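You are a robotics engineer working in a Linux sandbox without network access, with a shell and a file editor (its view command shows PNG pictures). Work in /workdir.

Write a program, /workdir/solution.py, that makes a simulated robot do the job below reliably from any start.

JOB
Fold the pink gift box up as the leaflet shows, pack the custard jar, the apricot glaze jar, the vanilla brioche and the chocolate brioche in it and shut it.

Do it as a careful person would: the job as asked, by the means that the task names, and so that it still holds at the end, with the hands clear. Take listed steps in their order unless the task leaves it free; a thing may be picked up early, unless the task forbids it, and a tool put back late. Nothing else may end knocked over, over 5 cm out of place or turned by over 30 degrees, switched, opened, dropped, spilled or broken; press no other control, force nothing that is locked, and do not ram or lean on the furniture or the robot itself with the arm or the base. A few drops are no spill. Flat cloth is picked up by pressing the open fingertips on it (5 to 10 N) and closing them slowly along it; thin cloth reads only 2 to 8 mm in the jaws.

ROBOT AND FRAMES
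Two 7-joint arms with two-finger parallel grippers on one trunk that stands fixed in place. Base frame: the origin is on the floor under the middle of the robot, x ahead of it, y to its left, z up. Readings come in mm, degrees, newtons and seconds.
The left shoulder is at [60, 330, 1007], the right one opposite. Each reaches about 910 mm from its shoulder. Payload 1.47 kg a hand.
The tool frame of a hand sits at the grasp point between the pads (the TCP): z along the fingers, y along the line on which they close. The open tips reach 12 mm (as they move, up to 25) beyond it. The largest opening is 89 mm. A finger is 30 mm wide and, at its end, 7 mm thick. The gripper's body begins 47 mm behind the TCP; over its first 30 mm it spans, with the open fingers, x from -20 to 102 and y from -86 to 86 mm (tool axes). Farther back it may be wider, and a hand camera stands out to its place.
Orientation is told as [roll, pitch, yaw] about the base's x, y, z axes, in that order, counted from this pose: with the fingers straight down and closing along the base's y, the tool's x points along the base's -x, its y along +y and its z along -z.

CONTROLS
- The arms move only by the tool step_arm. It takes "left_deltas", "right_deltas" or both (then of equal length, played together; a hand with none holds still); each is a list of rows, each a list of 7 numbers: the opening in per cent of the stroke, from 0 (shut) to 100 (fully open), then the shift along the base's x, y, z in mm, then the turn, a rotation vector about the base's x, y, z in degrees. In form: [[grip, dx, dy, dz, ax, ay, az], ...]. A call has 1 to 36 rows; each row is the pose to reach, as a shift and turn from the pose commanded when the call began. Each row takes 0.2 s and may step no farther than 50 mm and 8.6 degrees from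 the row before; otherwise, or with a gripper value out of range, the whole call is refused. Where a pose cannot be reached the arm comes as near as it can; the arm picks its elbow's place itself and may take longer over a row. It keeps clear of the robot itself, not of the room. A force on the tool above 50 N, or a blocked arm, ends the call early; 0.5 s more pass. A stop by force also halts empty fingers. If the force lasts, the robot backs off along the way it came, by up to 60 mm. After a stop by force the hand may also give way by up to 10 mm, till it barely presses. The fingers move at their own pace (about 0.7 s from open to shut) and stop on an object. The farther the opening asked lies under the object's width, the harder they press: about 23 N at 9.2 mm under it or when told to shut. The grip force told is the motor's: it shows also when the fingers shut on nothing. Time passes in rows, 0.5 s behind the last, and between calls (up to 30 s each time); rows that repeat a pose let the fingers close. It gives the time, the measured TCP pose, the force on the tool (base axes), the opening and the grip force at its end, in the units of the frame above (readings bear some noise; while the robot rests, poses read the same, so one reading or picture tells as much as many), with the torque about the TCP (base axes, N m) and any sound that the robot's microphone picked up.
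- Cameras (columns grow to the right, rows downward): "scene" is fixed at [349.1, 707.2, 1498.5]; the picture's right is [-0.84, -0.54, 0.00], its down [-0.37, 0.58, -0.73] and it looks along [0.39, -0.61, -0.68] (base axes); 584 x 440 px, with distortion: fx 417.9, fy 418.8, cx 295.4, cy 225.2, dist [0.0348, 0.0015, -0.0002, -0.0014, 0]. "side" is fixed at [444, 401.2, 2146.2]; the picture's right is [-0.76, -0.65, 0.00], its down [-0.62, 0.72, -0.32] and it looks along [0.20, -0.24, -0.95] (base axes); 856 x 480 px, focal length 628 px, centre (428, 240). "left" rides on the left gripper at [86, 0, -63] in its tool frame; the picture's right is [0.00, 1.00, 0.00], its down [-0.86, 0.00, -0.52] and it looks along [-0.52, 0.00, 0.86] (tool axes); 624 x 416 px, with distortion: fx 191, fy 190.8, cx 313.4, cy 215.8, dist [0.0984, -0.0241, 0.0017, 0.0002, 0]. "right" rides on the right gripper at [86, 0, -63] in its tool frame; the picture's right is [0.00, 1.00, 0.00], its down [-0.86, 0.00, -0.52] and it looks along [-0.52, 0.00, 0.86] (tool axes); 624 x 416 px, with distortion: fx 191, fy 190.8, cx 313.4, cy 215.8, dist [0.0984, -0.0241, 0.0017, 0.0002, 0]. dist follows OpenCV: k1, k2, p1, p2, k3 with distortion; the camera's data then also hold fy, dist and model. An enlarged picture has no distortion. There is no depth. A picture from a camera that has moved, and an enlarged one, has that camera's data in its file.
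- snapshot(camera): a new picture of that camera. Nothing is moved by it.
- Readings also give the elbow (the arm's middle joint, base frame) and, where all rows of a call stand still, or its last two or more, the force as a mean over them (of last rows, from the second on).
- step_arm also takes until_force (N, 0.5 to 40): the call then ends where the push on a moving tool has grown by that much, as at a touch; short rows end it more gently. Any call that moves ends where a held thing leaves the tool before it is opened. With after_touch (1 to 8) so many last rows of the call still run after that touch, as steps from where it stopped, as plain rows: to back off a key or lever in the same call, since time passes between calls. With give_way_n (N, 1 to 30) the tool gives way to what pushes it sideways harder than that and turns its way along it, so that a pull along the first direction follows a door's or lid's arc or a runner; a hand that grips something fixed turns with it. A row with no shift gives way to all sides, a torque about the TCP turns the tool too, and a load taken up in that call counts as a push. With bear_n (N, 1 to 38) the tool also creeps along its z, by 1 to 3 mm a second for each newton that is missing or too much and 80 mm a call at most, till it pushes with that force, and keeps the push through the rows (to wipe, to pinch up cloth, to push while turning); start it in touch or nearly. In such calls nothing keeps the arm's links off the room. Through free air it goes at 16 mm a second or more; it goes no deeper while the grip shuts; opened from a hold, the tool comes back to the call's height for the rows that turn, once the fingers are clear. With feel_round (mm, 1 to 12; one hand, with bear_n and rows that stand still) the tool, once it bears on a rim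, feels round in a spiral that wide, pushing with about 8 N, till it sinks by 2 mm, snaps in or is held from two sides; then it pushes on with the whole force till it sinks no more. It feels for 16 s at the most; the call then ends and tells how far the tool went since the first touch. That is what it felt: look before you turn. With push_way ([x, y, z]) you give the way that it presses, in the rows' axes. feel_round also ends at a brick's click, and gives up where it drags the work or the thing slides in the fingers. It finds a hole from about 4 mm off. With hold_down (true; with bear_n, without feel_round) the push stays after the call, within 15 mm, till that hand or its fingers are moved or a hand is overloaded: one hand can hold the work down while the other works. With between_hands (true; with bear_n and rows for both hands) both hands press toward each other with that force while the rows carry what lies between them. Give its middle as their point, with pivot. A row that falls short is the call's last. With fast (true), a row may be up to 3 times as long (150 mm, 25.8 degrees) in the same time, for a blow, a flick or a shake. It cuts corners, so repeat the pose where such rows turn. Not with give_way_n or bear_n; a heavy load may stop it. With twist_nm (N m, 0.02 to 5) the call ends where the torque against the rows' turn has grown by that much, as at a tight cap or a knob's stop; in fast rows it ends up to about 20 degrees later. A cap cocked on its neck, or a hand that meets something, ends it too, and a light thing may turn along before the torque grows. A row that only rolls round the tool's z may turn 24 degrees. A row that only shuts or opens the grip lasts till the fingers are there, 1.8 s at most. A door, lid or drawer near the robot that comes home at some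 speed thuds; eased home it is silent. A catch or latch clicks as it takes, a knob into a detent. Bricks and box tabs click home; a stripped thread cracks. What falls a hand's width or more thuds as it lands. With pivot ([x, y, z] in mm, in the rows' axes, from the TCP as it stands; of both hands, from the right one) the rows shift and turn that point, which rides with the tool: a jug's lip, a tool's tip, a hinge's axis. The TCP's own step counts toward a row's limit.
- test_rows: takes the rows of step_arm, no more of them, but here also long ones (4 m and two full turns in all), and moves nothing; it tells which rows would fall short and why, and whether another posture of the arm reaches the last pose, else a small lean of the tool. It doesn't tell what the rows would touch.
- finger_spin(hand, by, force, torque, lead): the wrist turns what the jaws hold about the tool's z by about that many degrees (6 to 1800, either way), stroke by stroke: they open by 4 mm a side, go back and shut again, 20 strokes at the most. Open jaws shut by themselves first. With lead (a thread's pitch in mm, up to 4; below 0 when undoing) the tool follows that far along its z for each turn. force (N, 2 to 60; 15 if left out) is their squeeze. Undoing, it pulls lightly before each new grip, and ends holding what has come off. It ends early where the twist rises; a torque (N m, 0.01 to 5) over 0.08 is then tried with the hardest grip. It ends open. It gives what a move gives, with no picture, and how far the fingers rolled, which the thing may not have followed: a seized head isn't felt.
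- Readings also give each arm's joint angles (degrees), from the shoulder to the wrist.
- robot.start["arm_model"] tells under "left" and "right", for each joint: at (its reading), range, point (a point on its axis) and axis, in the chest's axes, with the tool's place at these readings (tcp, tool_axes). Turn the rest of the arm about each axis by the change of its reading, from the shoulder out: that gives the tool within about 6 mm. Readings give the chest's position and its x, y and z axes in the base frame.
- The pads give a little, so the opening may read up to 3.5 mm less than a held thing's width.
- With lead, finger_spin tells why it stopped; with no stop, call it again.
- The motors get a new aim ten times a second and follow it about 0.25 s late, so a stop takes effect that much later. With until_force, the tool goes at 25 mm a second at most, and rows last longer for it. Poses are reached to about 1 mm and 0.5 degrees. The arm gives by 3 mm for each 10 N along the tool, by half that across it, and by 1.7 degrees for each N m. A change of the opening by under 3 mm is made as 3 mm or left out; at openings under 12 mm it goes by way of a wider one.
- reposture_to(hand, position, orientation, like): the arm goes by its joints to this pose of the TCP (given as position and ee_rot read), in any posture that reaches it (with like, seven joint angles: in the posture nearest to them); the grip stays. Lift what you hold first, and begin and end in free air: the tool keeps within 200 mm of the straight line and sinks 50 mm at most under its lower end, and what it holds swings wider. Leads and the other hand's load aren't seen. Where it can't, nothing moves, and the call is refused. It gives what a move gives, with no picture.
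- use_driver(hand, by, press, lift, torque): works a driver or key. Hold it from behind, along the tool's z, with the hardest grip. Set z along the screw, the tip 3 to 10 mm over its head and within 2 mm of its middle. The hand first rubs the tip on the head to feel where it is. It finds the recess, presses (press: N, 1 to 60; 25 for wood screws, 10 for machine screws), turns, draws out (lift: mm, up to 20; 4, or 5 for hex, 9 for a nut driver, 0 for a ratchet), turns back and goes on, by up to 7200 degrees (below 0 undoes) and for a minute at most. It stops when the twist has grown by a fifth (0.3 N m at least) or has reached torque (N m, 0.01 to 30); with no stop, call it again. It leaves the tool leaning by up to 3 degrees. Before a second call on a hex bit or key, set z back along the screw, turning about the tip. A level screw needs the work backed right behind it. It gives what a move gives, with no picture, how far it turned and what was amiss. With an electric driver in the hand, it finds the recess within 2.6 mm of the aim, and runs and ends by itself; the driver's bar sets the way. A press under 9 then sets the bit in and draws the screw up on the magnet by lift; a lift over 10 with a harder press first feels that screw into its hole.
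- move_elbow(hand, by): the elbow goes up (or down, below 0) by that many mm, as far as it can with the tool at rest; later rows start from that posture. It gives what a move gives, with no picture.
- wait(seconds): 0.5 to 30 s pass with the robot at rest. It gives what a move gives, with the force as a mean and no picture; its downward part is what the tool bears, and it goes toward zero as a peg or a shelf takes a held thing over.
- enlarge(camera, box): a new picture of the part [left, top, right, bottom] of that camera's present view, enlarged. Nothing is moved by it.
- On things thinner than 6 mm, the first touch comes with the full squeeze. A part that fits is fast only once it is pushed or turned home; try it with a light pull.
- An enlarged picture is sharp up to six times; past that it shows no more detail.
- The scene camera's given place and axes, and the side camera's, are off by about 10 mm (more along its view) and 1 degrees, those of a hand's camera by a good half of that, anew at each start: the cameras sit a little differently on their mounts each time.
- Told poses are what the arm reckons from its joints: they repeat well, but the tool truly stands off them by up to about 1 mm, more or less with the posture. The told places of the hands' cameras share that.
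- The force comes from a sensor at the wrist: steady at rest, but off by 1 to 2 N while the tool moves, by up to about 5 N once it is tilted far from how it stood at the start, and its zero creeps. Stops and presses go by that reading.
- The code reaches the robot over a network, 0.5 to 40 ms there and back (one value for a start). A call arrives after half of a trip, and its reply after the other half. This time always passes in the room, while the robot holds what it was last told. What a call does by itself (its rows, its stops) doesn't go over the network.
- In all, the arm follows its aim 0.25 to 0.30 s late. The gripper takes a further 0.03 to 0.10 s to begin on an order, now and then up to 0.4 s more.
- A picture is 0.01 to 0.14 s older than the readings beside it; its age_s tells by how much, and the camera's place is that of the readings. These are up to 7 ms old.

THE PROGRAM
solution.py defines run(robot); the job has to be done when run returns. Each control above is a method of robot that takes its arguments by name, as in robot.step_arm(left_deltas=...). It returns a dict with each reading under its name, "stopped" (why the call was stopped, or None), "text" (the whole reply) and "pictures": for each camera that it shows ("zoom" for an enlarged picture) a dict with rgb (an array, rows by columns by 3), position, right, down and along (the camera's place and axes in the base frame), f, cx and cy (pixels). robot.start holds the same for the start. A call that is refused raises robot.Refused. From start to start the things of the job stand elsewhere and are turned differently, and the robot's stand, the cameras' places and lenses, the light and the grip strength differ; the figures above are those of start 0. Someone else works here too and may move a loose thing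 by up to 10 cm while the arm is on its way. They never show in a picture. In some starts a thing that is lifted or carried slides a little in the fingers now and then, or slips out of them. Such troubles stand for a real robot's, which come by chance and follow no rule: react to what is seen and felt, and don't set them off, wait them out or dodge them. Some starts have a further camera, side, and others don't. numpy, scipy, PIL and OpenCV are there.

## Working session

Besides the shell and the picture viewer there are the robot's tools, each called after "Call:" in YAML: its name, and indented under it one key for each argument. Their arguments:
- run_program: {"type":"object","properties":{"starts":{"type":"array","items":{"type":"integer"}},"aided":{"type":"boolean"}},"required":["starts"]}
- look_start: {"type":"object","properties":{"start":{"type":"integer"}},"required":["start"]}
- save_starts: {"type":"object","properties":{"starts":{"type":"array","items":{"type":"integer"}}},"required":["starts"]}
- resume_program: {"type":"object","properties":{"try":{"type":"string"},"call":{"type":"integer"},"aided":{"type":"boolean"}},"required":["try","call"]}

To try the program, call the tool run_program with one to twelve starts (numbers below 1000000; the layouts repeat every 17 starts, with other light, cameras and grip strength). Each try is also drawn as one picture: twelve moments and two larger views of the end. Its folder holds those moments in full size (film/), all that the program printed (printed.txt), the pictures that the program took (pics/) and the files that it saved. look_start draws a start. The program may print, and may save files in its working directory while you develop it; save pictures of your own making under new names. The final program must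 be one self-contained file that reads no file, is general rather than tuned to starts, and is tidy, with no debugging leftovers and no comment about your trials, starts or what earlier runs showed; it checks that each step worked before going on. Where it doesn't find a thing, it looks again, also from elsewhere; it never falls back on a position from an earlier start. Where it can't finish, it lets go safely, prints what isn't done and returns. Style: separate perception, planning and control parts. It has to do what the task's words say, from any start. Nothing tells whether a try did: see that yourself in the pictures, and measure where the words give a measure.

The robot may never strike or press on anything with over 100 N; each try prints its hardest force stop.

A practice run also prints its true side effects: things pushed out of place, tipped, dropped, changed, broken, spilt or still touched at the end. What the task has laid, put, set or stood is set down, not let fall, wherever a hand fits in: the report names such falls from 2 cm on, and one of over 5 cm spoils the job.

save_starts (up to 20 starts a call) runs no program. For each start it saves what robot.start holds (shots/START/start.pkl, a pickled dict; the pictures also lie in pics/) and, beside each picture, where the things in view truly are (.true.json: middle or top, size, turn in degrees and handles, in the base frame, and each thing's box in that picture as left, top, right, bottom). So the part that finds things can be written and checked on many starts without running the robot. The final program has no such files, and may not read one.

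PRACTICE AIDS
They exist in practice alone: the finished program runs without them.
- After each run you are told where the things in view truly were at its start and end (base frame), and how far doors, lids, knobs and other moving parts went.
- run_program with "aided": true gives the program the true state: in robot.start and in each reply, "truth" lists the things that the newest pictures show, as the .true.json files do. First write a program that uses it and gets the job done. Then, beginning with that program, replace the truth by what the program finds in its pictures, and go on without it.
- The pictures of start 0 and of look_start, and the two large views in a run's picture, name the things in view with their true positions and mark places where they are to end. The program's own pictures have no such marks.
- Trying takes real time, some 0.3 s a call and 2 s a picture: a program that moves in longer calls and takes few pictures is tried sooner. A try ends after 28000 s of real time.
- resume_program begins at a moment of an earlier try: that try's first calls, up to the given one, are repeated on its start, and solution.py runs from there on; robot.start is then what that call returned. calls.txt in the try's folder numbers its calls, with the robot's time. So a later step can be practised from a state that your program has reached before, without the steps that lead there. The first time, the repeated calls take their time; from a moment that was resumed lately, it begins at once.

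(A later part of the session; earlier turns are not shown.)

```bash
cd /workdir; cat parts/5_control.py
```

```text
# ======================================================================================
# Control: moving the arms and reading them
# ======================================================================================

STROKE = 88.9


class OutOfReach(Trouble):
    """An arm cannot take a pose."""


class Slipped(Trouble):
    """What the hand carried has left it."""


def trouble_of(reply):
    if not reply["stopped"]:
        return OutOfReach("a pose is out of reach")
    return Slipped("a thing slipped") if "left the tool" in reply["stopped"] else Trouble(reply["stopped"])


class Rig:
    """The two arms and their cameras."""

    def __init__(self, robot):
        self.robot = robot
        self.readings = robot.start
        chest, turn = np.array(robot.start["chest position"]), np.array(robot.start["chest axes"]).T
        self.arm = {s: Arm(robot.start["arm_model"][NAME[s]], chest, turn) for s in SIDES}
        self.sent = {s: self.measured(s) for s in SIDES}
        self.aim = dict(self.sent)
        self.mounts = {camera: np.zeros(6) for camera in MOUNT_DOUBT}
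        self.clicks = 0

    # ---- readings

    def note(self, reply):
        self.readings = reply
        self.clicks += sum(line.count("click") for line in reply["text"].split("\n") if "heard" in line)
        return reply

    def measured(self, s):
        turn = Rotation.from_euler("xyz", self.readings[NAME[s] + "_ee_rot"], degrees=True).as_matrix()
        return Pose(self.readings[NAME[s] + "_position"], turn @ TOOL_DOWN, self.readings[NAME[s] + "_opening"])

    def force(self, s):
        return np.array(self.readings[NAME[s] + "_wrist_force"], float)

    def arm_balls(self, s):
        """Balls that cover an arm between its shoulder and its wrist."""
        pose, elbow = self.measured(s), np.array(self.readings[NAME[s] + "_elbow"], float)
        wrist = pose.backed(247).p
        chain = np.vstack([np.linspace(self.arm[s].shoulder, elbow, 6), np.linspace(elbow, wrist, 8)])
        return np.column_stack([chain, np.full(len(chain), 85.0)])

    def view(self, camera, picture):
        view = View(camera, picture, self.mounts[camera])
        for s in SIDES:
            if NAME[s] != camera:
                view.hide_balls(self.arm_balls(s))
                view.hide_balls(hand_balls(self.measured(s)) + (0, 0, 0, 8))
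        return view

    def snapshot(self, camera):
        return self.view(camera, self.robot.snapshot(camera=camera)["pictures"][camera])

    def close_up(self, view, points):
        """A new, enlarged picture of these points by the camera of view, which has not moved."""
        pixels = view.project(points)
        low, high = np.maximum(pixels.min(axis=0) - 12, 0), np.minimum(pixels.max(axis=0) + 12, view.size)
        if (high - low).min() < 24:
            return view
        reply = self.robot.enlarge(camera=view.camera, box=[int(x) for x in (*low, *high)])
        return self.view(view.camera, reply["pictures"]["zoom"])

    # ---- paths

    def swing_spin(self, s, pose):
        """The tool's lean and its spin, counted so that the camera never passes the arm's own shoulder."""
        z = pose.R[:, 2]
        axis = np.cross(-UP, z)
        swing = axis / max(np.linalg.norm(axis), 1e-9) * np.degrees(np.arctan2(np.linalg.norm(axis), -z[2]))
        rest = from_rotvec(-swing) @ pose.R @ TOOL_DOWN
        spin = np.degrees(np.arctan2(rest[1, 0], rest[0, 0]))
        reach = pose.backed(150).p - self.arm[s].shoulder
        azimuth = np.degrees(np.arctan2(reach[1], reach[0]))
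        return vec(swing[0], swing[1], azimuth + s * ((s * (spin - azimuth)) % 360))

    def rows(self, starts, paths, mm, deg):
        """The hands' paths in step with each other, cut into rows of at most mm and deg."""
        rows, last = [], dict(starts)
        for i in range(max(len(path) for path in paths.values())):
            goal = {s: path[min(i, len(path) - 1)] for s, path in paths.items()}
            turn = {s: (self.swing_spin(s, last[s]), self.swing_spin(s, goal[s])) for s in paths}
            count = max(max(np.linalg.norm(goal[s].p - last[s].p) / mm,
                            1.1 * np.linalg.norm(turn[s][1] - turn[s][0]) / deg) for s in paths)
            count = max(1, int(np.ceil(count - 1e-6)))
            for t in np.arange(1, count + 1) / count:
                row = {}
                for s in paths:
                    a, b, spin = turn[s][0] + t * (turn[s][1] - turn[s][0])
                    R = from_rotvec((a, b, 0)) @ rot(UP, spin) @ TOOL_DOWN
                    tip = (1 - t) * last[s].backed(-20).p + t * goal[s].backed(-20).p
                    row[s] = Pose(tip, R, goal[s].w).backed(20)
                rows.append(row)
            last = goal
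        return rows

    def deltas(self, rows):
        """The rows as the robot takes them: from the last commanded pose, turns counted on past a half."""
        arguments = {}
        for s in rows[0]:
            lines, turn = [], np.zeros(3)
            for row in rows:
                short = to_rotvec(row[s].R @ self.sent[s].R.T)
                long = short * (1 - 360 / max(np.linalg.norm(short), 1e-6))
                turn = short if np.linalg.norm(short - turn) <= np.linalg.norm(long - turn) else long
                grip = np.clip(100 * row[s].w / STROKE, 0, 100)
                lines.append([float(x) for x in (grip, *(row[s].p - self.sent[s].p), *turn)])
            arguments[NAME[s] + "_deltas"] = lines
        return arguments

    def one_call(self, rows):
        """How many of the rows fit into one call."""
        for i, row in enumerate(rows[:36]):
            if any(np.linalg.norm(to_rotvec(row[s].R @ self.sent[s].R.T)) > 160 for s in row):
                return max(i, 1)
        return min(len(rows), 36)

    def resume_from_measured(self):
        self.sent = {s: self.measured(s).opened(self.sent[s].w) for s in SIDES}

    # ---- moves

    def go(self, paths, frame=None, mm=40, deg=8, carrying=False):
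        """Move the hands along their paths ({side: pose or poses}, in frame if one is given)."""
        paths = {s: path if isinstance(path, list) else [path] for s, path in paths.items()}
        paths = {s: [frame.pose(q) if frame else q for q in path] for s, path in paths.items()}
        rows = self.rows(self.sent, paths, mm, deg)
        while rows:
            count = self.one_call(rows)
            reply = self.note(self.robot.step_arm(**self.deltas(rows[:count])))
            self.sent.update(rows[count - 1])
            stopped = reply["stopped"] or ""
            if not stopped and "out of reach" not in reply["text"]:
                self.aim.update(rows[count - 1])
                rows = rows[count:]
                continue
            done = re.search(r"row (\d+)", stopped or reply["text"])
            done = min(int(done.group(1)) if done else count, count)
            for s, pose in rows[done - 1].items():
                self.sent[s] = pose
            self.resume_from_measured()
            if carrying or "left the tool" not in stopped:
                self.aim = dict(self.sent)
                raise trouble_of(reply)
            rest = rows[min(done, len(rows) - 1):]
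            rows = self.rows(self.sent, {s: [row.get(s, self.aim[s]) for row in rest] for s in SIDES}, mm + 1, deg + 0.5)

    def shift(self, s, by, mm=40):
        self.go({s: self.aim[s].shifted(by)}, mm=mm)

    def grip(self, openings):
        self.go({s: [self.aim[s].opened(w)] * 4 for s, w in openings.items()})

    def feel(self, s, by, force):
        """Move straight on until the push has grown by force.  Gives how far it went, or None if it met nothing."""
        start, way = self.sent[s], unit(by)
        rows = self.rows(self.sent, {s: [start.shifted(by)]}, max(2.0, np.linalg.norm(by) / 35), 8)
        reply = self.note(self.robot.step_arm(**self.deltas(rows), until_force=force))
        stopped = reply["stopped"]
        gone = (self.measured(s).p - start.p) @ way
        self.aim[s] = self.sent[s] = start.shifted(way * gone if stopped else by)
        if stopped and "as much as was asked" not in stopped:
            self.resume_from_measured()
            self.aim = dict(self.sent)
            raise trouble_of(reply)
        return gone if stopped else None

    def wait(self, seconds):
        self.note(self.robot.wait(seconds=seconds))

    # ---- postures

    def joints(self, s):
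        return np.array(self.readings[NAME[s] + "_joint angles"], float)

    def reposture(self, s, pose, joints):
        angles = Rotation.from_matrix(pose.R @ TOOL_DOWN).as_euler("xyz", degrees=True)
        try:
            reply = self.note(self.robot.reposture_to(hand=NAME[s], position=pose.p.tolist(),
                                                      orientation=angles.tolist(), like=joints.tolist()))
        except self.robot.Refused:
            return False
        self.aim[s] = self.sent[s] = Pose(pose.p, pose.R, self.sent[s].w)
        if reply["stopped"]:
            self.resume_from_measured()
        return not reply["stopped"]

    def reaches(self, s, path):
        """Whether the arm can follow this path from where it is."""
        path = path[::len(path) // 20 + 1] + path[-1:]
        rows = self.rows(self.sent, {s: path}, 400, 50)
        return "fall short" not in self.robot.test_rows(**self.deltas(rows[:36]))["text"]

    def fly(self, poses, frame=None):
        """Bring the hands through free air to these poses, and the arms into their plain postures."""
        poses = {s: frame.pose(q) if frame else q for s, q in poses.items()}
        try:
            self.go(poses, mm=45)
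        except OutOfReach:
            pass
        for s, pose in poses.items():
            for joints in itertools.islice(self.arm[s].postures(pose), 3):
                there = np.linalg.norm(self.sent[s].p - pose.p) < 1
                if there and abs(joints - self.joints(s)).max() < 25 or self.reposture(s, pose, joints):
                    break

    def prepare(self, s, path, frame):
        """Go to the path's first pose, in free air, and take a posture from which the rest is in reach."""
        first, *rest = [frame.pose(q) for q in path]
        try:
            self.go({s: first}, mm=45)
            if self.reaches(s, rest):
                return
        except OutOfReach:
            pass
        for joints in self.arm[s].postures(first):
            if self.reposture(s, first, joints) and self.reaches(s, rest):
                self.go({s: first})
                return
        raise OutOfReach(f"the {NAME[s]} arm cannot follow its path")
```

```bash
cd /workdir; cat parts/6_job.py; cat parts/dev.py
```

```text
# ======================================================================================
# The steps of the job
# ======================================================================================

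PLACE = {"x": 5, "y": 5, "yaw": 2}
PARK = {s: Pose((390, 500 * s, 1080), axes(-UP, (1, 0, 0)), 0) for s in SIDES}


def require(condition, complaint):
    if not condition:
        raise Trouble(complaint)


def arc(pose_at, first, last, step=5):
    return [pose_at(angle) for angle in sweep(first, last, step)]


class Job:
    def __init__(self, robot):
        self.rig = Rig(robot)
        self.box = self.table = self.board = self.scene = None
        self.views, self.packed = [], {}

    # ---- looking

    def pictures(self, box):
        """What both hands' cameras and the scene camera show of the box."""
        self.views = [self.rig.snapshot(NAME[s]) for s in SIDES] + [self.rig.close_up(self.scene, box.corners())]
        return self.views

    def glance(self, folds=None):
        """Measure the box's place and these folds ({panel: how far it may be off}) from where the hands are."""
        box = refit_box(self.pictures(self.box), self.box, {**PLACE, **(folds or {})})
        share, count = agreement(self.views, box)
        require(share > 0.6 and count > 30, "the box does not show as it should")
        self.box = box

    def look(self, folds=None, sides=SIDES):
        """The same from above the box and, failing that, from other places."""
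        for turn, higher in ((0, 0), (25, 50), (-20, 50)):
            above = Frame(self.box["x"], self.box["y"], self.box["z"] + higher, turn)
            self.rig.fly({s: LOOK[s] for s in sides}, above)
            try:
                return self.glance(folds)
            except Trouble:
                pass
        raise Trouble("the box does not show as it should")

    def feel_height(self, box):
        """The table's height, by a touch on the blank."""
        rig = self.rig
        rig.fly({LEFT: box.frame.pose(probe_pose(200)), RIGHT: PARK[RIGHT]})
        rig.go({LEFT: probe_pose(18)}, box.frame)
        require(rig.feel(LEFT, -30 * UP, 2) is not None, "the table is not where it seems to be")
        height = rig.measured(LEFT).backed(-tip_length(0)).p[2] - CARD
        rig.go({LEFT: probe_pose(200)}, box.frame)
        return height

    def survey(self):
        """Find the blank, the table's edge and the board, and learn how the cameras sit on their mounts."""
        rig, unknown = self.rig, {"x": 50, "y": 50, "z": 50, "yaw": 10}
        views = [rig.snapshot(camera) for camera in ("scene", "left", "right")]
        self.scene = views[0]
        box = search_flat_blank(views, np.arange(620, 861, 30))
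        box = fit_box(views, box, unknown, rig.mounts, (40, 30, 25, 18, 12, 8, 5, 4))
        middle = Frame(*box.frame.point((55, 0, 0)), 0)
        views = views[1:]
        for poses in SURVEY:
            rig.fly(poses, middle)
            views += [rig.snapshot(NAME[s]) for s in SIDES]
        views.append(rig.close_up(self.scene, box.corners()))
        box = fit_box(views, box, unknown, rig.mounts)
        self.box, self.views = fit_box(views, box.but({"z": self.feel_height(box)}), PLACE, rig.mounts), views
        self.scene.set_mount(rig.mounts["scene"])
        share, count = agreement(views, self.box)
        require(share > 0.85 and count > 500, "the flat blank is not found")
        self.table = find_table_edge(views, self.box)
        require(self.table is not None, "the table's edge is not found")
        self.board = find_board(views + [self.scene], self.table)
        require(self.board is not None, "the board is not found")
        self.look()

    # ---- the front and back walls

    def bring_to_edge(self):
        """Slide the blank square to the table's edge, so that its front panel overhangs."""
        rig, lead = self.rig, vec(-4, 0, 0)
        for attempt in range(7):
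            spot = working_spot(self.table, self.board, self.box, 80, margin=18)
            off = vec(*spot.local(self.box.frame.o)[:2], wrap(self.box["yaw"] - spot.yaw))
            if -6 < off[0] < 5 and -8 < off[1] < 25 and abs(off[2]) < 3:
                return
            frame = self.box.frame
            rig.go({s: [drag_pose(s, frame, z) for z in (200, 60)] for s in SIDES}, mm=45)
            self.glance()
            if np.linalg.norm(self.box.frame.o - frame.o) < 10:
                # The blank lags behind the fingers, so they go on by a share of what was missing before.
                lead = np.clip(lead - 0.6 * off * (attempt > 0), (-12, -5, -3), (12, 5, 3))
                path = slide_path(self.board, self.box, Frame(*spot.point((*lead[:2], 0)), spot.yaw + lead[2]))
                rig.go({s: drag_pose(s, frame, 12) for s in SIDES})
                rig.go({s: drag_pose(s, frame, -2) for s in SIDES}, mm=4)
                rig.go({s: [drag_pose(s, f, -2) for f in path] for s in SIDES}, mm=10)
                rig.go({s: [drag_pose(s, path[-1], z) for z in (4, 15, 200)] for s in SIDES})
                self.box = self.box.at(spot)
            self.look()
        raise Trouble("the blank will not slide to the table's edge")

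    def fold_back_wall(self):
        """Tip the blank over the table's edge to get a finger under it, hold it down and swing the wall over."""
        rig, flat = self.rig, self.box["back"] < 30
        if flat:
            self.bring_to_edge()
        frame, first = self.box.frame, 20 if flat else self.box["back"] - 12
        beside = back_push(first).shifted((0, 65, 0))
        rig.prepare(LEFT, [beside.shifted((0, 0, 130)), beside] + arc(back_push, first, 142, 12), frame)
        rig.go({LEFT: beside}, frame)
        if flat:
            edge = -self.table.local(frame.point((0, -35, 0)))[0]
            rig.prepare(RIGHT, [seesaw_pose(edge, 0, 130), seesaw_pose(edge, 26), hold_from_front(60)], frame)
            rig.go({RIGHT: seesaw_pose(edge, 0, 12)}, frame)
            rig.go({RIGHT: [seesaw_pose(edge, a, -a / 17) for a in (0, 13, 26)]}, frame, mm=3)
        rig.go({LEFT: back_push(first)}, frame, mm=15)
        if flat:
            rig.go({RIGHT: [seesaw_pose(edge, 13), seesaw_pose(edge, 0, 10)]}, frame, mm=4)
            rig.go({RIGHT: seesaw_pose(edge, 0, 90)}, frame)
        rig.prepare(RIGHT, [hold_from_front(110), hold_from_front(-8)], frame)
        rig.go({RIGHT: hold_from_front(30)}, frame)
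        rig.go({RIGHT: hold_from_front(-8)}, frame, mm=5)
        rig.go({LEFT: arc(back_push, first, 142, 4)}, frame, mm=15)
        rig.wait(30)
        rig.go({LEFT: arc(back_push, 142, 68, 4)}, frame, mm=15)
        rig.go({LEFT: [back_push(68).shifted(d) for d in ((0, 80, 20), (-40, 140, 150))],
                RIGHT: [hold_from_front(15), hold_from_front(140).shifted((-20, -50, 0))]}, frame)
        self.box = self.box.but({"back": 78, "lid": -6})
        self.look({"back": 20, "lid": 8, ("back ear", LEFT): 10, ("back ear", RIGHT): 10, ("wing", LEFT): 8})
        require(self.box["back"] > 62, "the back wall does not stand")

    def fold_front_wall(self):
        """Lift the overhanging front panel, then crease it far past upright with the bottom held down."""
        rig, flat = self.rig, self.box["front"] < 30
        if flat:
            self.bring_to_edge()
        frame, first = self.box.frame, -12 if flat else self.box["front"] - 18
        before = front_push(first).shifted((-32, 0, 0))
        rig.prepare(LEFT, [hold_from_left(0, 150).shifted((-30, 60, 0)), hold_from_left(0, -5)], frame)
        rig.go({LEFT: hold_from_left(0, 15)}, frame)
        rig.prepare(RIGHT, [before.shifted((30, -60, 150)), before] + arc(front_push, first, 142, 15), frame)
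        rig.go({RIGHT: [before.shifted((0, 0, 70)), before]}, frame)
        rig.go({LEFT: hold_from_left(0, -5), RIGHT: front_push(first)}, frame, mm=8)
        rig.go({RIGHT: arc(front_push, first, 110, 4) + arc(front_push, 110, 50, 4)}, frame, mm=15)
        rig.go({LEFT: [hold_from_left(0, 12), hold_from_left(35, 12)]}, frame)
        rig.go({LEFT: hold_from_left(35, -5)}, frame, mm=5)
        rig.go({RIGHT: arc(front_push, 50, 142, 4)}, frame, mm=15)
        rig.wait(30)
        rig.go({RIGHT: arc(front_push, 142, 62, 4)}, frame, mm=15)
        rig.go({LEFT: [hold_from_left(35, 15), hold_from_left(10, 150).shifted((0, 70, 0))],
                RIGHT: [front_push(62).shifted(d) for d in ((-30, -30, 40), (-20, -70, 150))]}, frame)
        self.box = self.box.but({"front": 79})
        self.look({"front": 20, "back": 4, "lid": 4})
        require(self.box["front"] > 62, "the front wall does not stand")

    # ---- the ears

    def hold_front_wall(self, s):
        """Take the front wall in hand s and stand it upright."""
        rig, frame, angle = self.rig, self.box.frame, self.box["front"]
        rig.fly({-s: PARK[-s]})
        rig.prepare(s, [front_pinch(s, angle, 45, 190), front_pinch(s, angle, 45)], frame)
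        rig.go({s: front_pinch(s, angle, 45)}, frame)
        rig.grip({s: 0})
        require(1 < rig.measured(s).w < 6, "the front wall is not in the hand")
        rig.go({s: [front_pinch(s, 90.5), front_pinch(s, 90.5).shifted((0, 0, -3))]}, frame, mm=8)
        self.box = self.box.but({"front": 90.5})

    def carry(self, s, spot):
        """Slide the box to spot by the front wall that hand s holds."""
        held = front_pinch(s, 90.5)
        path = [self.box.frame] + slide_path(self.board, self.box, spot)
        self.rig.go({s: [f.pose(held.shifted(UP)) for f in path] + [spot.pose(held.shifted(-3 * UP))]}, mm=15, deg=3)
        self.box = self.box.at(spot)

    def free_front_wall(self, s):
        self.rig.grip({s: 40})
        self.rig.go({s: front_pinch(s, 88, 40, 170)}, self.box.frame)

    def straighten_wing(self):
        """Bend back the left wing, which raising the back wall has left in the side flap's way."""
        rig, frame, turn = self.rig, self.box.frame, functools.partial(wing_turn, self.box)
        near = turn(self.box["wing", LEFT], 45)
        rig.prepare(LEFT, [near.backed(80), near, turn(-24)], frame)
        rig.go({LEFT: near}, frame)
        rig.grip({LEFT: 0})
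        rig.go({LEFT: arc(turn, self.box["wing", LEFT], -24) + arc(turn, -24, -5)}, frame, mm=10)
        rig.grip({LEFT: 30})
        rig.go({LEFT: turn(-5, 30).backed(80)}, frame)
        self.box = self.box.but({("wing", LEFT): -5})

    def fold_ears(self, s):
        """Crease both ears of side s inward while the other hand holds the front wall."""
        rig = self.rig
        room = [ear_push(s, end, 85, angle).shifted((0, s * out, 0))
                for end in (1, -1) for angle, out in ((-30, 40), (30, 0), (140, 0))]
        self.hold_front_wall(-s)
        self.carry(-s, working_spot(self.table, self.board, self.box, 84, (470, 470), room, 15))
        self.look({"back": 4, "lid": 4, ("back ear", s): 10, ("front ear", s): 5}, [s])
        if s == LEFT and self.box["wing", s] > 0:
            self.straighten_wing()
        frame, out = self.box.frame, vec(0, 45 * s, 0)
        for end, wall in ((1, "back"), (-1, "front")):
            push = functools.partial(ear_push, s, end, self.box[wall])
            first = min(self.box[wall + " ear", s], 50) - 25
            rig.prepare(s, [push(first).shifted(out + 110 * UP), push(first), push(70), push(142)], frame)
            rig.go({s: [push(first).shifted(out), push(first)]}, frame)
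            rig.go({s: arc(push, first, 142, 8)}, frame, mm=12)
            rig.wait(10)
            rig.go({s: arc(push, 142, 60, 8) + [push(60).shifted(out + 40 * UP)]}, frame, mm=12)
            self.box = self.box.but({(wall + " ear", s): 82})
        rig.shift(s, 100 * UP)
        self.free_front_wall(-s)
        self.box = self.box.but({"front": 80})
        self.look({"front": 5, "back": 5, "lid": 4, ("back ear", s): 15, ("front ear", s): 15, ("wing", s): 8})
        require(min(self.box["back ear", s], self.box["front ear", s]) > 62, f"a {NAME[s]} ear does not stay in")

    # ---- the side walls

    def square_walls(self):
        """Stand both walls upright by pressing on the left ears, then keep them so by the right ears."""
        rig, frame = self.rig, self.box.frame
        path, over = squaring_path(self.box["back"], self.box["front"]), ears_pinch(105, 45).shifted((-30, 0, 0))
        above, eased = path[0].shifted(15 * UP), path[-1].opened(path[-1].w + 6)
        rig.prepare(LEFT, [above.backed(70).shifted(45 * UP), above, eased], frame)
        rig.prepare(RIGHT, [over.shifted((-10, 0, 70)), ears_pinch(41, 45)], frame)
        rig.go({LEFT: [above.backed(40), above], RIGHT: over}, frame)
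        rig.go({LEFT: path[0]}, frame, mm=3)
        rig.go({LEFT: [pose for pose in path for _ in range(2)]}, frame)
        rig.grip({LEFT: eased.w})
        rig.go({RIGHT: ears_pinch(41, 45)}, frame)
        rig.grip({RIGHT: 0})
        require(1 < rig.measured(RIGHT).w < 7, "the right ears are not in the hand")
        rig.go({LEFT: [eased.shifted(20 * UP), eased.shifted(60 * UP).backed(70)]}, frame)
        rig.shift(RIGHT, -3 * UP)
        self.box = self.box.but({"front": 89.5, "back": 89.5, ("back ear", RIGHT): 90, ("front ear", RIGHT): 90})

    def roll_side(self, s, spot):
        """Raise side flap s, slide the box to spot, roll the flap over the ears and press its tabs home.

        The other hand holds the box, and tips it at first to let a finger under the flap.
        """
        rig, frame = self.rig, self.box.frame
        lift, roll = functools.partial(flap_lift, s), functools.partial(flap_roll, s)
        first, held = 22, frame.local_pose(rig.aim[-s])
        rising = [lift(first).backed(60).shifted(110 * UP)] + arc(lift, first, 90, 35)
        rolling = [lift(90)] + arc(roll, 0, 180, 15) + [seat_pose(s, 115)]
        rig.prepare(s, rising + [frame.local_pose(spot.pose(q)) for q in rolling], frame)
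        tipped = held.turned((1, 0, 0), 15 * s, vec(0, -103 * s, 0)).shifted(3 * UP)
        rig.go({s: lift(first).backed(60), -s: tipped}, frame, deg=3)
        rig.go({s: lift(first)}, frame, mm=15)
        rig.go({-s: held}, frame, deg=3)
        rig.go({s: arc(lift, first, 90)}, frame, mm=15)
        self.box = self.box.but({("outer", s): 90})
        if np.linalg.norm(spot.o - frame.o) > 1:
            rig.go({s: [f.pose(lift(90)) for f in (frame, spot, spot)],
                    -s: [f.pose(held.shifted(z * UP)) for f, z in ((frame, 4), (spot, 4), (spot, 0))]}, mm=10)
            self.box, frame = self.box.at(spot), spot
        rig.go({s: arc(roll, 0, 180)}, frame, mm=8)
        rig.grip({s: 4})
        rig.shift(s, -7 * UP, mm=2)
        rig.grip({s: 40})
        rig.shift(s, frame.R @ (-40, 0, 90))
        rig.go({s: [seat_pose(s, 115), seat_pose(s, 82)]}, frame)
        rig.feel(s, -30 * UP, 25)
        rig.go({s: [seat_pose(s, 110), seat_pose(s, 170).shifted((-30, 30 * s, 0))]}, frame)
        self.box = self.box.but({("outer", s): 90, ("top", s): 90, ("inner", s): 90, "front": 89.5, "back": 89.5,
                                 ("back ear", s): 90, ("front ear", s): 90})
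< truncated lines 277-328 >
...asp_pose((*spot, self.box["z"] + 200), np.degrees(np.arctan2(*reach[::-1])), 30, 88)})
            views.append(self.rig.snapshot("right"))
        near = np.mean(spots, axis=0)
        feet = {item: self.locate(views, item, near, 200 + abs(spots - near).max()) for item in ITEMS}
        return {item: foot for item, foot in feet.items() if foot is not None}

    def look_into_box(self):
        """Measure the box's place, and tell which items stand in it and where."""
        self.look({"lid": 5}, [RIGHT])
        frame = self.box.frame
        self.rig.go({RIGHT: grasp_pose((-25, 0, 150), 0, 30, 88)}, frame)
        view = self.rig.snapshot("right")
        feet = {item: find_item([view], item, frame.o, 110, frame.o[2] + CARD) for item in ITEMS}
        self.packed = {item: foot for item, foot in feet.items()
                       if foot is not None and (abs(frame.local(foot)[:2]) < (50, 85)).all()}

    def search_item(self, item):
        """Look for the item over the board and then round about.  Gives the feet of all that show."""
        middle, front = self.board.mean(axis=0), self.box.frame.point((-30, -220, 0))[:2]
        for spots in ([middle], [middle + (60, -70), middle + (-40, 60)], [front, (front + middle) / 2]):
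            feet = self.look_for_items(np.array(spots))
            if item in feet:
                return feet
        raise Trouble(f"the {item.name} is not found")

    def pick_up(self, item):
        """Take the item in the right hand, following it if it is moved meanwhile."""
        rig, feet = self.rig, self.search_item(item)
        foot = feet.pop(item)
        obstacles = np.vstack([box_points(self.box)] + [item_points(*other) for other in feet.items()])
        for _ in range(4):
            azimuth = grasp_azimuth(item, foot, rig.arm[RIGHT].shoulder, obstacles)
            above = grasp_pose(foot + 60 * UP, azimuth, item.tilt, item.width + 22)
            rig.go({RIGHT: [above.shifted(50 * UP), above]})
            before, foot = foot, self.locate([rig.snapshot("right")], item, foot, 120)
            require(foot is not None, f"the {item.name} is no longer where it was")
            if np.linalg.norm(foot - before) < 10:
                break
        rig.go({RIGHT: grasp_pose(foot + 45 * UP, azimuth, item.tilt, item.width + 22)})
        require(rig.feel(RIGHT, -45 * UP, 4) is None, f"the hand cannot get round the {item.name}")
        rig.grip({RIGHT: item.squeeze})
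        require(item.holds(rig.measured(RIGHT).w), f"the {item.name} is not in the hand")
        rig.go({RIGHT: rig.aim[RIGHT].shifted(8 * UP)}, mm=4, carrying=True)
        rig.go({RIGHT: grasp_pose((*foot[:2], self.box["z"] + 75), azimuth, item.tilt, item.squeeze)}, mm=25, carrying=True)
        return self.box.frame.local(foot)

    def put_in(self, item, start):
        """Carry the item round the front of the open lid and set it down in its place."""
        rig, frame, (u, v) = self.rig, self.box.frame, item.slot
        route = [(start[0], min(start[1], -240), 78), (-25, -220, 88), (-25, v, 88), (min(u, 21), v, 80), (u, v, 52), (u, v, 15)]
        rig.go({RIGHT: [grasp_pose(p, 0, item.tilt, item.squeeze) for p in route]}, frame, mm=30, carrying=True)
        require(item.holds(rig.measured(RIGHT).w), f"the {item.name} has slipped from the hand")
        rig.feel(RIGHT, -28 * UP, 2)
        rig.grip({RIGHT: item.width + 9})
        rig.go({RIGHT: [grasp_pose(p, 0, item.tilt, item.width + 9) for p in ((u - 10, v, 55), (-40, v, 110))]}, frame)

    def pack(self, item):
        self.rig.fly({LEFT: PARK[LEFT]})
        if item not in self.packed:
            self.put_in(item, self.pick_up(item))
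            self.look_into_box()
        require(item in self.packed, f"the {item.name} does not stand in the box")

    # ---- the lid

    def crease_tuck(self):
        """Fold the tuck flap over in the right hand's jaws while the left hand holds the box."""
        rig = self.rig
        self.look({"lid": 5, "tuck": 10})
        frame, lid, tuck = self.box.frame, self.box["lid"], self.box["tuck"]
        rig.prepare(LEFT, [wall_pinch(-60, 170, 30), wall_pinch(-10, 50, 30)], frame)
        rig.go({LEFT: [wall_pinch(-45, 130, 30), wall_pinch(-10, 50, 30)]}, frame)
        rig.grip({LEFT: 0})
        require(4 < rig.measured(LEFT).w < 14, "the left wall is not in the hand")
        rig.shift(LEFT, -3 * UP)
        over = arc(lambda a: tuck_pinch(np.interp(a, [0, 60, 140], [lid, -8, -25]), a), tuck, 142, 6)
        back = arc(lambda a: tuck_pinch(np.interp(a, [80, 142], [lid - 2, -25]), a), 142, 80, 7)
        near = tuck_pinch(lid, tuck, 50)
        rig.prepare(RIGHT, [near.backed(90), near] + over, frame)
        rig.go({RIGHT: near}, frame)
        rig.grip({RIGHT: 0})
        require(1 < rig.measured(RIGHT).w < 6, "the tuck flap is not in the hand")
        rig.go({RIGHT: over}, frame, mm=10)
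        rig.wait(15)
        rig.go({RIGHT: back}, frame)
        rig.grip({s: 30 for s in SIDES})
        rig.go({RIGHT: back[-1].opened(30).backed(90), LEFT: wall_pinch(-55, 150, 30)}, frame)
        self.box = self.box.but({"tuck": 80})
        self.look({"lid": 8, "tuck": 15})
        require(self.box["tuck"] > 60, "the tuck flap does not stay folded")

    def crease_wings(self):
        """With a wing in each hand, bend the lid forward a little, then fold the wings."""
        rig, frame, lid = self.rig, self.box.frame, self.box["lid"]
        wing = {s: self.box["wing", s] for s in SIDES}
        bend = {s: arc(lambda a: wing_pinch(s, a, wing[s]).shifted(-1.5 * UP), lid, 30, 6)
                + arc(lambda a: wing_pinch(s, a, wing[s]), 30, 3, 6) for s in SIDES}
        fold = {s: [wing_pinch(s, 3, a) for a in np.linspace(wing[s], 78, 12)]
                + arc(lambda a: wing_pinch(s, np.interp(a, [40, 78], [11, 3]), a), 78, 40) for s in SIDES}
        near = {s: wing_pinch(s, lid, wing[s], 40) for s in SIDES}
        for s in SIDES:
            rig.prepare(s, [near[s].backed(90), near[s]] + bend[s] + fold[s], frame)
        rig.go(near, frame)
        rig.grip({s: 0 for s in SIDES})
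        require(all(1 < rig.measured(s).w < 6 for s in SIDES), "a wing is not in the hand")
        rig.go(bend, frame, mm=10)
        rig.go(fold, frame, mm=10)
        rig.grip({s: 25 for s in SIDES})
        rig.go({s: fold[s][-1].opened(25).backed(70) for s in SIDES}, frame)
        self.box = self.box.but({"lid": 11, ("wing", LEFT): 38, ("wing", RIGHT): 38})
        self.look({"lid": 8, "tuck": 5, ("wing", LEFT): 12, ("wing", RIGHT): 12})
        require(min(self.box["wing", s] for s in SIDES) > 22, "a wing does not stay folded")

    def lower_lid(self):
        """Press the wings in and push the lid down till they are between the side walls."""
        rig, frame, lid = self.rig, self.box.frame, self.box["lid"]
        for s in SIDES:
            beside = lid_corner(s, lid, gap=6, out=80)
            rig.prepare(s, [beside.shifted(50 * UP), beside, lid_corner(s, lid), lid_corner(s, 69)], frame)
        rig.go({s: lid_corner(s, lid, gap=6, out=80) for s in SIDES}, frame)
        rig.go({s: lid_corner(s, lid, gap=6) for s in SIDES}, frame, mm=6)
        rig.go({s: arc(functools.partial(lid_corner, s), lid, 52) for s in SIDES}, frame, mm=8)
        rig.go({s: [lid_corner(s, 52, opening, out=8) for opening in (50, 65, 80)] for s in SIDES}, frame, mm=4)
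        rig.go({RIGHT: [lid_corner(RIGHT, 52, 80, 25, out) for out in (12, 110)]}, frame)
        self.box = self.box.at(Frame(*frame.point((-8, 0, 0)), frame.yaw))
        self.box = self.box.but({"lid": 47, ("wing", LEFT): 88, ("wing", RIGHT): 88})

    def shut_lid(self):
        """With the left hand on the lid, steer the tuck flap in behind the front wall and press the lid home."""
        rig = self.rig
        self.lower_lid()
        ready = tuck_push(52, 60, 38)
        rig.go({RIGHT: ready.shifted((-60, -110, 30))}, self.box.frame)
        self.glance({"x": 10, "lid": 8, "tuck": 5})
        frame = self.box.frame
        rig.go({LEFT: lid_corner(LEFT, 52, 80, out=8), RIGHT: ready.shifted((-20, 0, 0))}, frame, mm=20)
        rig.go({RIGHT: arc(lambda a: tuck_push(52, a, 33), 60, 119, 8)}, frame, mm=8)
        rig.go({LEFT: arc(lambda a: lid_corner(LEFT, a, 80, out=8), 52, 69, 4),
                RIGHT: arc(lambda a: tuck_push(a, 119, np.interp(a, [52, 69], [33, 23])), 52, 69, 4)}, frame, mm=5)
        rig.shift(RIGHT, frame.R @ (-40, -20, 20), mm=10)
        rig.go({RIGHT: [rig.aim[RIGHT].shifted(50 * UP)] + [frame.pose(lid_press(a)) for a in (50, 66)]}, mm=15)
        rig.go({RIGHT: lid_press(74)}, frame, mm=3)
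        rig.go({LEFT: [lid_corner(LEFT, 69, 80, 30, 8), lid_corner(LEFT, 69, 80, 60, 100)]}, frame)
        rig.go({RIGHT: arc(lid_press, 74, 85, 3)}, frame, mm=4)
        rig.feel(RIGHT, frame.pose(lid_press(90, 12)).p - rig.aim[RIGHT].p, 15)
        rig.shift(RIGHT, 20 * UP, mm=5)
        rig.shift(RIGHT, 100 * UP)
        self.box = self.box.but({"lid": 89, "tuck": 90})
        self.look({"lid": 20})
        require(self.box["lid"] > 84, "the lid does not stay shut")

    def steps(self):
        return [("finding the blank and the board", self.survey),
                ("folding the back wall", self.fold_back_wall),
                ("folding the front wall", self.fold_front_wall),
                ("folding the left ears", functools.partial(self.fold_ears, LEFT)),
                ("folding the right ears", functools.partial(self.fold_ears, RIGHT)),
                ("folding the left wall", self.fold_left_wall),
                ("folding the right wall", self.fold_right_wall),
                *[(f"packing the {item.name}", functools.partial(self.pack, item)) for item in ITEMS],
                ("folding the tuck flap", self.crease_tuck),
                ("folding the lid's wings", self.crease_wings),
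                ("shutting the lid", self.shut_lid)]


# ---------------------------------------------------------------- development wrapper
import pickle, traceback, sys, os
TN={"front wall":"front","back wall":"back","lid":"lid","tuck flap":"tuck"}
for _s in SIDES:
    for a,b in (("front ear","front ear"),("back ear","back ear"),("lid wing","wing"),("outer wall","outer"),("wall top","top"),("inner wall","inner")): TN[f"{NAME[_s]} {a}"]=(b,_s)
def short(k): return k if isinstance(k,str) else NAME[k[1]][0].upper()+"".join(w[0] for w in k[0].split())
FILM=None; JOB=[]
class Spy:
    def __init__(s,robot): s.r=robot; s.start=robot.start; s.Refused=robot.Refused; s.truth={}; s.when={}; s.n=0; s.k=0; s.moved=0; s.see(robot.start)
    def see(s,r):
        for t in r.get("truth") or []:
            n=t["name"].replace("pink gift box","").strip() or "box"; n=TN.get(n,n); s.truth[n]=t; s.when[n]=s.n
    def __getattr__(s,name):
        def call(**k):
            try: r=getattr(s.r,name)(**k)
            except s.Refused as e: print("   refused",name,str(e)[:90]); s.n+=1; raise
            s.n+=1
            if name in("step_arm","reposture_to","wait"): s.moved=s.n
            s.see(r)
            ex=[l for l in r["text"].split("\n") if ("heard" in l or "stopped in" in l or "out of reach" in l or "fall short" in l) and "as much as was" not in l]
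            if FILM and name in("step_arm","reposture_to") and FILM[0]<=s.k<FILM[1]:
                fr=[f for f in traceback.extract_stack() if f.name not in("call","go","shift","grip","feel","note","fly","prepare","reposture")][-1]
                px=JOB[0].scene.project(JOB[0].box.frame.point(FILM[2])); h=FILM[3]*JOB[0].scene.focal[0]/JOB[0].scene.depth(JOB[0].box.frame.point(FILM[2]))
                s.see(s.r.enlarge(camera="scene",box=[int(max(px[0]-h,0)),int(max(px[1]-h*.75,0)),int(px[0]+h),int(px[1]+h*.75)]))
                if not all(n in s.fresh() for n in FILM[4]): s.see(s.r.snapshot(camera="side" if "side" in s.start["pictures"] else "left"))
                print(f"   f{s.k} {name[:4]} L{fr.lineno}"," ".join(f"{short(n)}={s.truth[n]['now']:.0f}" for n in FILM[4] if n in s.fresh()),*[np.round(r[h+"_wrist_force"]).astype(int) for h in("left","right")],*[round(r[h+"_opening"]) for h in("left","right")],*[round(r[h+"_position"][2],1) for h in("left","right")],*[np.round(r[h+"_joint angles"]).astype(int) for h in FILM[5:]])
            s.k+=name in("step_arm","reposture_to")
            if ex: print(f"   #{s.r._n} {name[:4]}",re.sub(r"the commanded pose.*|\(1 is at the shoulder\)|row \d+, ","", " | ".join(ex))[:170])
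            return r
        return call
    def fresh(s): return [k for k in s.truth if s.when[k]>=s.moved]
def tell(job,tag,folds=()):
    sp=job.rig.robot; b=job.box; o=f"{tag} #{sp.r._n} box {b['x']:.1f},{b['y']:.1f},{b['yaw']:.1f} ag%.2f/%d"%agreement(job.views,b)
    if "box" in sp.fresh():
        t=sp.truth["box"]; o+=f" err({b['x']-t['centre'][0]:.1f},{b['y']-t['centre'][1]:.1f},{wrap(b['yaw']-90-t['yaw']):.1f})"+(f" TILT{t['tilt']}" if t.get('tilt',0)>1 else "")
    for k in PANELS:
        t=sp.truth[k]["now"] if k in sp.fresh() and "now" in sp.truth[k] else None
        if k in folds: o+=f" {short(k)}={b[k]:.0f}"+(f"/{t:.0f}" if t is not None else "")
        elif t is not None and abs(t-b[k])>2.5: o+=f" ({short(k)}={b[k]:.0f}/{t:.0f})"
    print(o)
def spy_on(job):
    g=job.glance
    def glance(folds=None):
        try: g(folds)
        finally: tell(job,"  see",folds or ())
    job.glance=glance
def peek(job,tag,*names):
    sp=job.rig.robot
    for cam in ("side","left","right","scene"):
        if all(n in sp.fresh() for n in names): break
        try: sp.snapshot(camera=cam)
        except Exception: pass
    print(f"  peek {tag} #{sp.r._n}"," ".join(f"{short(n)}={sp.truth[n]['now']:.1f}" for n in names if n in sp.fresh()),*[np.round(job.rig.force(s),1) for s in SIDES],[round(job.rig.measured(s).w,1) for s in SIDES])
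def run(robot):
    job=Job(Spy(robot)); JOB.append(job); spy_on(job); steps=job.steps(); first=0
    if RESUME:
        d=pickle.loads(RESUME); first=d.pop("i"); job.rig.mounts=d.pop("mounts")
        job.box=Box(d.pop("box")); job.table=Frame(*d.pop("table")); pk=d.pop('pk',{}); job.packed={i:pk[i.name] for i in ITEMS if i.name in pk}; job.__dict__.update(d); job.scene=job.rig.snapshot("scene")
    for i,(name,step) in list(enumerate(steps))[first:LAST]:
        try: step()
        except Trouble as e:
            print("TROUBLE",name,e,"line",[f.lineno for f in traceback.extract_tb(sys.exc_info()[2])][1:3]); return
        if i==0: tell(job,"survey"); print("   z %.1f edge %.1f yaw %.1f"%(job.box["z"],job.table.o[0],job.table.yaw),np.round(job.board.mean(0)),[(c[0],np.round(m,1).tolist()) for c,m in job.rig.mounts.items()])
        pickle.dump(dict(i=i+1,mounts=job.rig.mounts,box=job.box.values,table=(*job.table.o,job.table.yaw),board=job.board,pk={i.name:f for i,f in job.packed.items()}),open(f"state{i+1}.pkl","wb"))
        print(f"== {i+1} done: {name} resume {robot._n-1} t={job.rig.readings['time']:.0f}")
```

```bash
cd /workdir; sed -n 272,332p parts/6_job.py; cat parts/3_things.py; cat dry.py; cat /tmp/o.py
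```

```text
        rig.go({s: [seat_pose(s, 115), seat_pose(s, 82)]}, frame)
        rig.feel(s, -30 * UP, 25)
        rig.go({s: [seat_pose(s, 110), seat_pose(s, 170).shifted((-30, 30 * s, 0))]}, frame)
        self.box = self.box.but({("outer", s): 90, ("top", s): 90, ("inner", s): 90, "front": 89.5, "back": 89.5,
                                 ("back ear", s): 90, ("front ear", s): 90})

    def lean_lid(self):
        """Bend the lid back, out of the way of the packing."""
        away = lid_lean(15).shifted((-20, -60, 0))
        self.rig.prepare(RIGHT, [away, lid_lean(15), lid_lean(-34)], self.box.frame)
        self.rig.go({RIGHT: arc(lid_lean, 15, -34, 7) + arc(lid_lean, -34, 0, 12) + [away]}, self.box.frame, mm=15)
        self.box = self.box.but({"lid": -14})

    def check_side(self, s, clicks):
        self.look({"lid": 6, ("outer", s): 15, ("top", s): 15})
        require(self.rig.clicks > clicks and self.box["outer", s] > 80, f"the {NAME[s]} wall is not locked")
        self.box = self.box.but({("outer", s): 90, ("top", s): 90})

    def fold_left_wall(self):
        clicks = self.rig.clicks
        spot = working_spot(self.table, self.board, self.box, 84, (585, 535), margin=15)
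        if np.linalg.norm(spot.o - self.box.frame.o) > 20:
            self.hold_front_wall(LEFT)
            self.carry(LEFT, spot)
            self.free_front_wall(LEFT)
            self.look({"front": 8, "back": 4, "lid": 4})
        self.square_walls()
        self.roll_side(LEFT, self.box.frame)
        self.rig.grip({RIGHT: 30})
        self.rig.go({RIGHT: [ears_pinch(80, 30).shifted((-25, 0, 0)), ears_pinch(170, 30).shifted((-50, 0, 0))]}, self.box.frame)
        self.check_side(LEFT, clicks)

    def fold_right_wall(self):
        clicks = self.rig.clicks
        self.hold_front_wall(LEFT)
        folded = self.box.but({("outer", RIGHT): 90})
        self.roll_side(RIGHT, working_spot(self.table, self.board, folded, 118, (490, 490), margin=85))
        self.lean_lid()
        self.rig.fly({RIGHT: PARK[RIGHT]})
        self.free_front_wall(LEFT)
        self.check_side(RIGHT, clicks)

    # ---- packing

    def locate(self, views, item, near, reach):
        """The item's foot, on the board or else on the table or in the box."""
        foot = find_item(views, item, near, reach, self.box["z"] + BOARD_HEIGHT)
        if foot is None or board_gap(self.board, [foot])[0] > 0:
            foot = find_item(views, item, near, reach, self.box["z"] + 1)
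        return foot

    def look_for_items(self, spots):
        """Where the items stand, seen by the right hand from above these spots."""
        views = []
        for spot in spots:
            reach = spot - self.rig.arm[RIGHT].shoulder[:2]
            self.rig.fly({RIGHT: grasp_pose((*spot, self.box["z"] + 200), np.degrees(np.arctan2(*reach[::-1])), 30, 88)})
            views.append(self.rig.snapshot("right"))
        near = np.mean(spots, axis=0)
        feet = {item: self.locate(views, item, near, 200 + abs(spots - near).max()) for item in ITEMS}
        return {item: foot for item, foot in feet.items() if foot is not None}


# ======================================================================================
# Perception: the table's edge, the board and what stands on it
# ======================================================================================

BOARD_SIDE, BOARD_HEIGHT = 180.0, 12.0
ITEM_HEIGHT = 44.0


def find_table_edge(views, box):
    """A frame on the table's front edge, its x across the table, where the grey top gives way to the floor."""
    xs, ys = np.arange(box["x"] - 400, box["x"] + 40), np.arange(box["y"] - 520, box["y"] + 440, 8.0)
    spots = []
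    for view in views:
        warmth, seen = view.from_above(view.warmth, xs, ys, box["z"])
        seen &= view.from_above(view.pink, xs, ys, box["z"])[0] < PINK / 2
        warmth = cv2.blur(warmth, (1, 5))
        floor, top = warmth[:-24], warmth[24:]
        clear = cv2.erode(seen.astype(np.uint8), np.ones((33, 1)))[12:-12] > 0
        half = (floor + top) / 2
        passes = (warmth[12:-12] > half) & (warmth[13:-11] <= half)
        overlooked = (xs[12:-12] < view.p[0] - 5)[:, None]
        i, j = np.nonzero(clear & passes & overlooked & (floor - top > 0.03) & (floor < 0.16))
        spots += [(xs[a + 12] + 0.5, ys[b] - box["y"]) for a, b in zip(i, j)]
    if len(spots) < 20:
        return None
    x, y = np.array(spots).T
    trials = [(slope, np.histogram(x - slope * y, np.arange(xs[0] - 200, xs[-1] + 200, 2.0)))
              for slope in np.linspace(-0.3, 0.3, 121)]
    slope, (counts, bins) = max(trials, key=lambda t: np.convolve(t[1][0], [1, 2, 1], "same").max())
    near = abs(x - slope * y - bins[np.convolve(counts, [1, 2, 1], "same").argmax()] - 1) < 4
    if near.sum() < 20:
        return None
    slope, offset = np.polyfit(y[near], x[near], 1)
    return Frame(offset - slope * box["y"], 0, box["z"], -np.degrees(np.arctan(slope)))


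def find_board(views, table):
    """The corners of the wooden board, or None."""
    cell = 3.0
    xs, ys = np.arange(table.o[0] - 30, 1100, cell), np.arange(-800, 800, cell)
    wood = seen_by = 0
    for view in views:
        warmth, seen = view.from_above(view.warmth, xs, ys, table.o[2] + BOARD_HEIGHT)
        wood = wood + (seen & (warmth > 0.16) & (view.from_above(view.pink, xs, ys, table.o[2])[0] < PINK))
        seen_by = seen_by + seen
    mask = cv2.morphologyEx((wood > 0.55 * np.maximum(seen_by, 1)).astype(np.uint8), cv2.MORPH_CLOSE, np.ones((7, 7)))
    best = (0.35, None)
    for contour in cv2.findContours(mask, cv2.RETR_EXTERNAL, cv2.CHAIN_APPROX_SIMPLE)[0]:
        rect = cv2.minAreaRect(contour)
        misfit = max(abs(side * cell / BOARD_SIDE - 1) for side in rect[1])
        if misfit < best[0]:
            best = (misfit, cv2.boxPoints(rect)[:, ::-1] * cell + (xs[0], ys[0]))
    return best[1]


def ramp(values, nought, one):
    return np.clip((values - nought) / (one - nought), 0, 1)


def colours(view):
    """For each colour of the items, how far each pixel has it (0 to 1), judged against the grey table."""
    log = np.log(view.smooth + 4)
    tone = np.stack([log[..., 0] - log[..., 1], log[..., 1] - log[..., 2], log[..., 1]], axis=-1)
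    grey = (abs(tone[..., 0]) < 0.12) & (abs(tone[..., 1]) < 0.2) & (view.hidden < 0.1) & (view.light > 100)
    red, yellow, light = np.moveaxis(tone - (np.median(tone[grey], axis=0) if grey.any() else 0), -1, 0)
    rich, orange = ramp(yellow, 0.44, 0.58), ramp(red, 0.27, 0.33)
    return {"white": ramp(light, 0.12, 0.36) * ramp(abs(red), 0.16, 0.1) * ramp(abs(yellow), 0.3, 0.16),
            "gold": rich * (1 - orange), "crust": rich * orange, "cocoa": ramp(yellow, 0.52, 0.36) * ramp(light, 0.3, 0.1)}


class Item:
    """A thing to pack.  Its marks are (colour, height, ring that has the colour, ring that has not)."""

    def __init__(self, name, width, squeeze, tilt, slot, marks):
        self.name, self.width, self.squeeze, self.tilt, self.slot, self.marks = name, width, squeeze, tilt, slot, marks

    def holds(self, opening):
        """Whether jaws that were told to squeeze and read this opening have the item between them."""
        return max(self.squeeze + 1, self.width - 10) < opening < self.width + 3


def jar(name, lid, v):
    return Item(name, 45, 30, 40, (33, v), [(lid, 44, (0, 21.5), (23.5, 30))])


def brioche(name, topping, v):
    return Item(name, 54, 45, 25, (-22, v), [("crust", 23, (15, 25.5), (28, 34)), (topping, 41, (0, 8), (13, 18))])


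ITEMS = [jar("custard jar", "white", 40), jar("apricot glaze jar", "gold", -40),
         brioche("vanilla brioche", "gold", 40), brioche("chocolate brioche", "cocoa", -40)]


def find_item(views, item, near, reach, floor):
    """The foot of the item, standing upright at the height floor within reach of near, or None."""
    cell, half, scores = 1.5, 24, []
    xs, ys = (np.arange(c - reach - half * cell, c + reach + (half + 0.5) * cell, cell) for c in near[:2])
    radius = cell * np.hypot(*np.mgrid[-half:half + 1, -half:half + 1])
    for colour, height, *rings in item.marks:
        laid = [view.from_above(colours(view)[colour], xs, ys, floor + height) for view in views]
        votes = sum((value - 0.5) * seen for value, seen in laid) / np.maximum(sum(seen for _, seen in laid), 1)
        inside, outside = ((radius >= low) & (radius <= high) for low, high in rings)
        shape = inside / inside.sum() - outside / outside.sum()
        scores.append(cv2.matchTemplate(votes.astype(np.float32), shape.astype(np.float32), cv2.TM_CCORR))
    score = np.prod(np.maximum(scores, 0), axis=0) ** (1 / len(scores))
    i, j = np.unravel_index(score.argmax(), score.shape)
    return vec(xs[i + half], ys[j + half], floor) if score[i, j] > 0.5 else None
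"offline run of the job's motions against the expected box: lists near misses"
import sys,glob,pickle,inspect,numpy as np
sys.path.insert(0,'/workdir/src')
from scipy.spatial import cKDTree
import importlib.util
G={}; exec(open('/workdir/src/exp_lib.py').read(),G); src=open('/workdir/src/geo.py').read(); exec(src[src.index('def poly_dist'):src.index('def panel_dist')]+src[src.index('def slab'):src.index('ID=')],G)
code=''.join(open(f).read() for f in sorted(glob.glob('/workdir/parts/[1-6]_*.py'))); exec(compile(code,'sol','exec'))
LINES=code.split('\n'); ONLY=sys.argv[1:]; LIM=7
def short(k): return k if isinstance(k,str) else NAME[k[1]][0].upper()+"".join(w[0] for w in k[0].split())
class Fake(Rig):
    def __init__(s):
        st=pickle.load(open('/workdir/shots/0/start.pkl','rb')); s.readings=st
        chest, turn = np.array(st["chest position"]), np.array(st["chest axes"]).T
        s.arm = {k: Arm(st["arm_model"][NAME[k]], chest, turn) for k in SIDES}
        s.sent=dict(PARK); s.aim=dict(PARK); s.clicks=0; s.on=False
    def measured(s,k): return s.sent[k]
    def go(s,paths,frame=None,mm=40,deg=8,carrying=False):
        paths = {k: path if isinstance(path, list) else [path] for k, path in paths.items()}
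        paths = {k: [frame.pose(q) if frame else q for q in path] for k, path in paths.items()}
        rows=s.rows(s.sent,paths,12,6); F=job.box.frames(); worst={}
        for row in rows:
            s.sent.update(row); s.aim.update(row)
            if not s.on: continue
            C={}
            for k in SIDES:
                q=s.sent[k]; C[k]=[]
                for part,P in G['hand_parts'](q.w).items():
                    X=P[::2]@q.R.T+q.p; C[k].append(X)
                    if k not in row: continue
                    part=NAME[k][0]+'.'+('f' if part[0]=='f' else part)
                    for n,(R,t) in F.items():
                        L=(X-t)@R; L=L[abs(L[:,2]-1.5)<LIM+2]
                        if len(L): worst[part,short(n)]=min(worst.get((part,short(n)),99),(np.hypot(G['poly_dist'](PANELS[n][3],L[:,:2]),L[:,2]-1.5)-1.5).min())
                    on=X[X[:,0]>job.table.o[0]]
                    if len(on): worst[part,'table']=min(worst.get((part,'table'),99),on[:,2].min()-740)
            worst['hand','hand']=min(worst.get(('hand','hand'),99),cKDTree(np.vstack(C[1])).query(np.vstack(C[-1]),distance_upper_bound=99)[0].min()-25)
        bad={}
        for (a,b),d in worst.items():
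            if d<LIM: bad.setdefault(a,[]).append(f"{b}:{d:.0f}")
        if bad:
            fr=[f for f in inspect.stack() if f.filename=='sol' and isinstance(f.frame.f_locals.get('self'),Job)][0]
            print(f"  {LINES[fr.lineno-1].strip()[:70]:70s}"," | ".join(a+" "+" ".join(b) for a,b in bad.items()))
    def feel(s,k,by,force): s.shift(k,np.array(by)*(0.4 if force>5 or force==2 else 1))
    def wait(s,t): pass
    def fly(s,poses,frame=None): s.go(poses,frame)
    def prepare(s,k,path,frame): s.go({k:path[0]},frame)
    def snapshot(s,c): return None
require=lambda c,m:None
job=Job.__new__(Job); job.rig=Fake(); job.packed={}
job.table=Frame(440,0,740,0); job.board=np.array([(500,-100),(680,-100),(680,-280),(500,-280.)]); job.box=Box(dict(x=520,y=180,z=740,yaw=0))
job.glance=lambda folds=None:None; job.bring_to_edge=lambda:None
FEET={it:vec(590+a,-190+b,752) for it,(a,b) in zip(ITEMS,((45,45),(-45,-45),(45,-45),(-45,45)))}
job.locate=lambda views,item,near,reach:FEET[item]
find_item=lambda *a:None
AFTER={1:{"lid":0.5,("wing",1):9},2:{"front":79}}
for i,(name,step) in list(enumerate(job.steps()))[1:]:
    job.rig.on=not ONLY or str(i+1) in ONLY
    if job.rig.on: print(i+1,name)
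    step(); job.box=job.box.but(AFTER.get(i,{}))
import sys,glob,numpy as np
G={}; exec(open('/workdir/src/exp_lib.py').read(),G); src=open('/workdir/src/geo.py').read(); exec(src[src.index('def poly_dist'):src.index('def panel_dist')]+src[src.index('def slab'):src.index('ID=')],G)
exec(''.join(open(f).read() for f in sorted(glob.glob('/workdir/parts/[1-4]_*.py'))))
def short(k): return k if isinstance(k,str) else NAME[k[1]][0].upper()+"".join(w[0] for w in k[0].split())
def near(q,folds,lim=14,skip=()):
    out=[]
    for part,P in G['hand_parts'](q.w).items():
        X=P@q.R.T+q.p
        for n,(R,t) in panel_frames(folds).items():
            L=(X-t)@R; d=(np.hypot(G['poly_dist'](PANELS[n][3],L[:,:2]),L[:,2]-1.5)-1.5).min()
            if d<lim and not (part[0]=='f' and short(n) in skip): out.append(f"{part}/{short(n)}:{d:.0f}")
    return " ".join(out)
```

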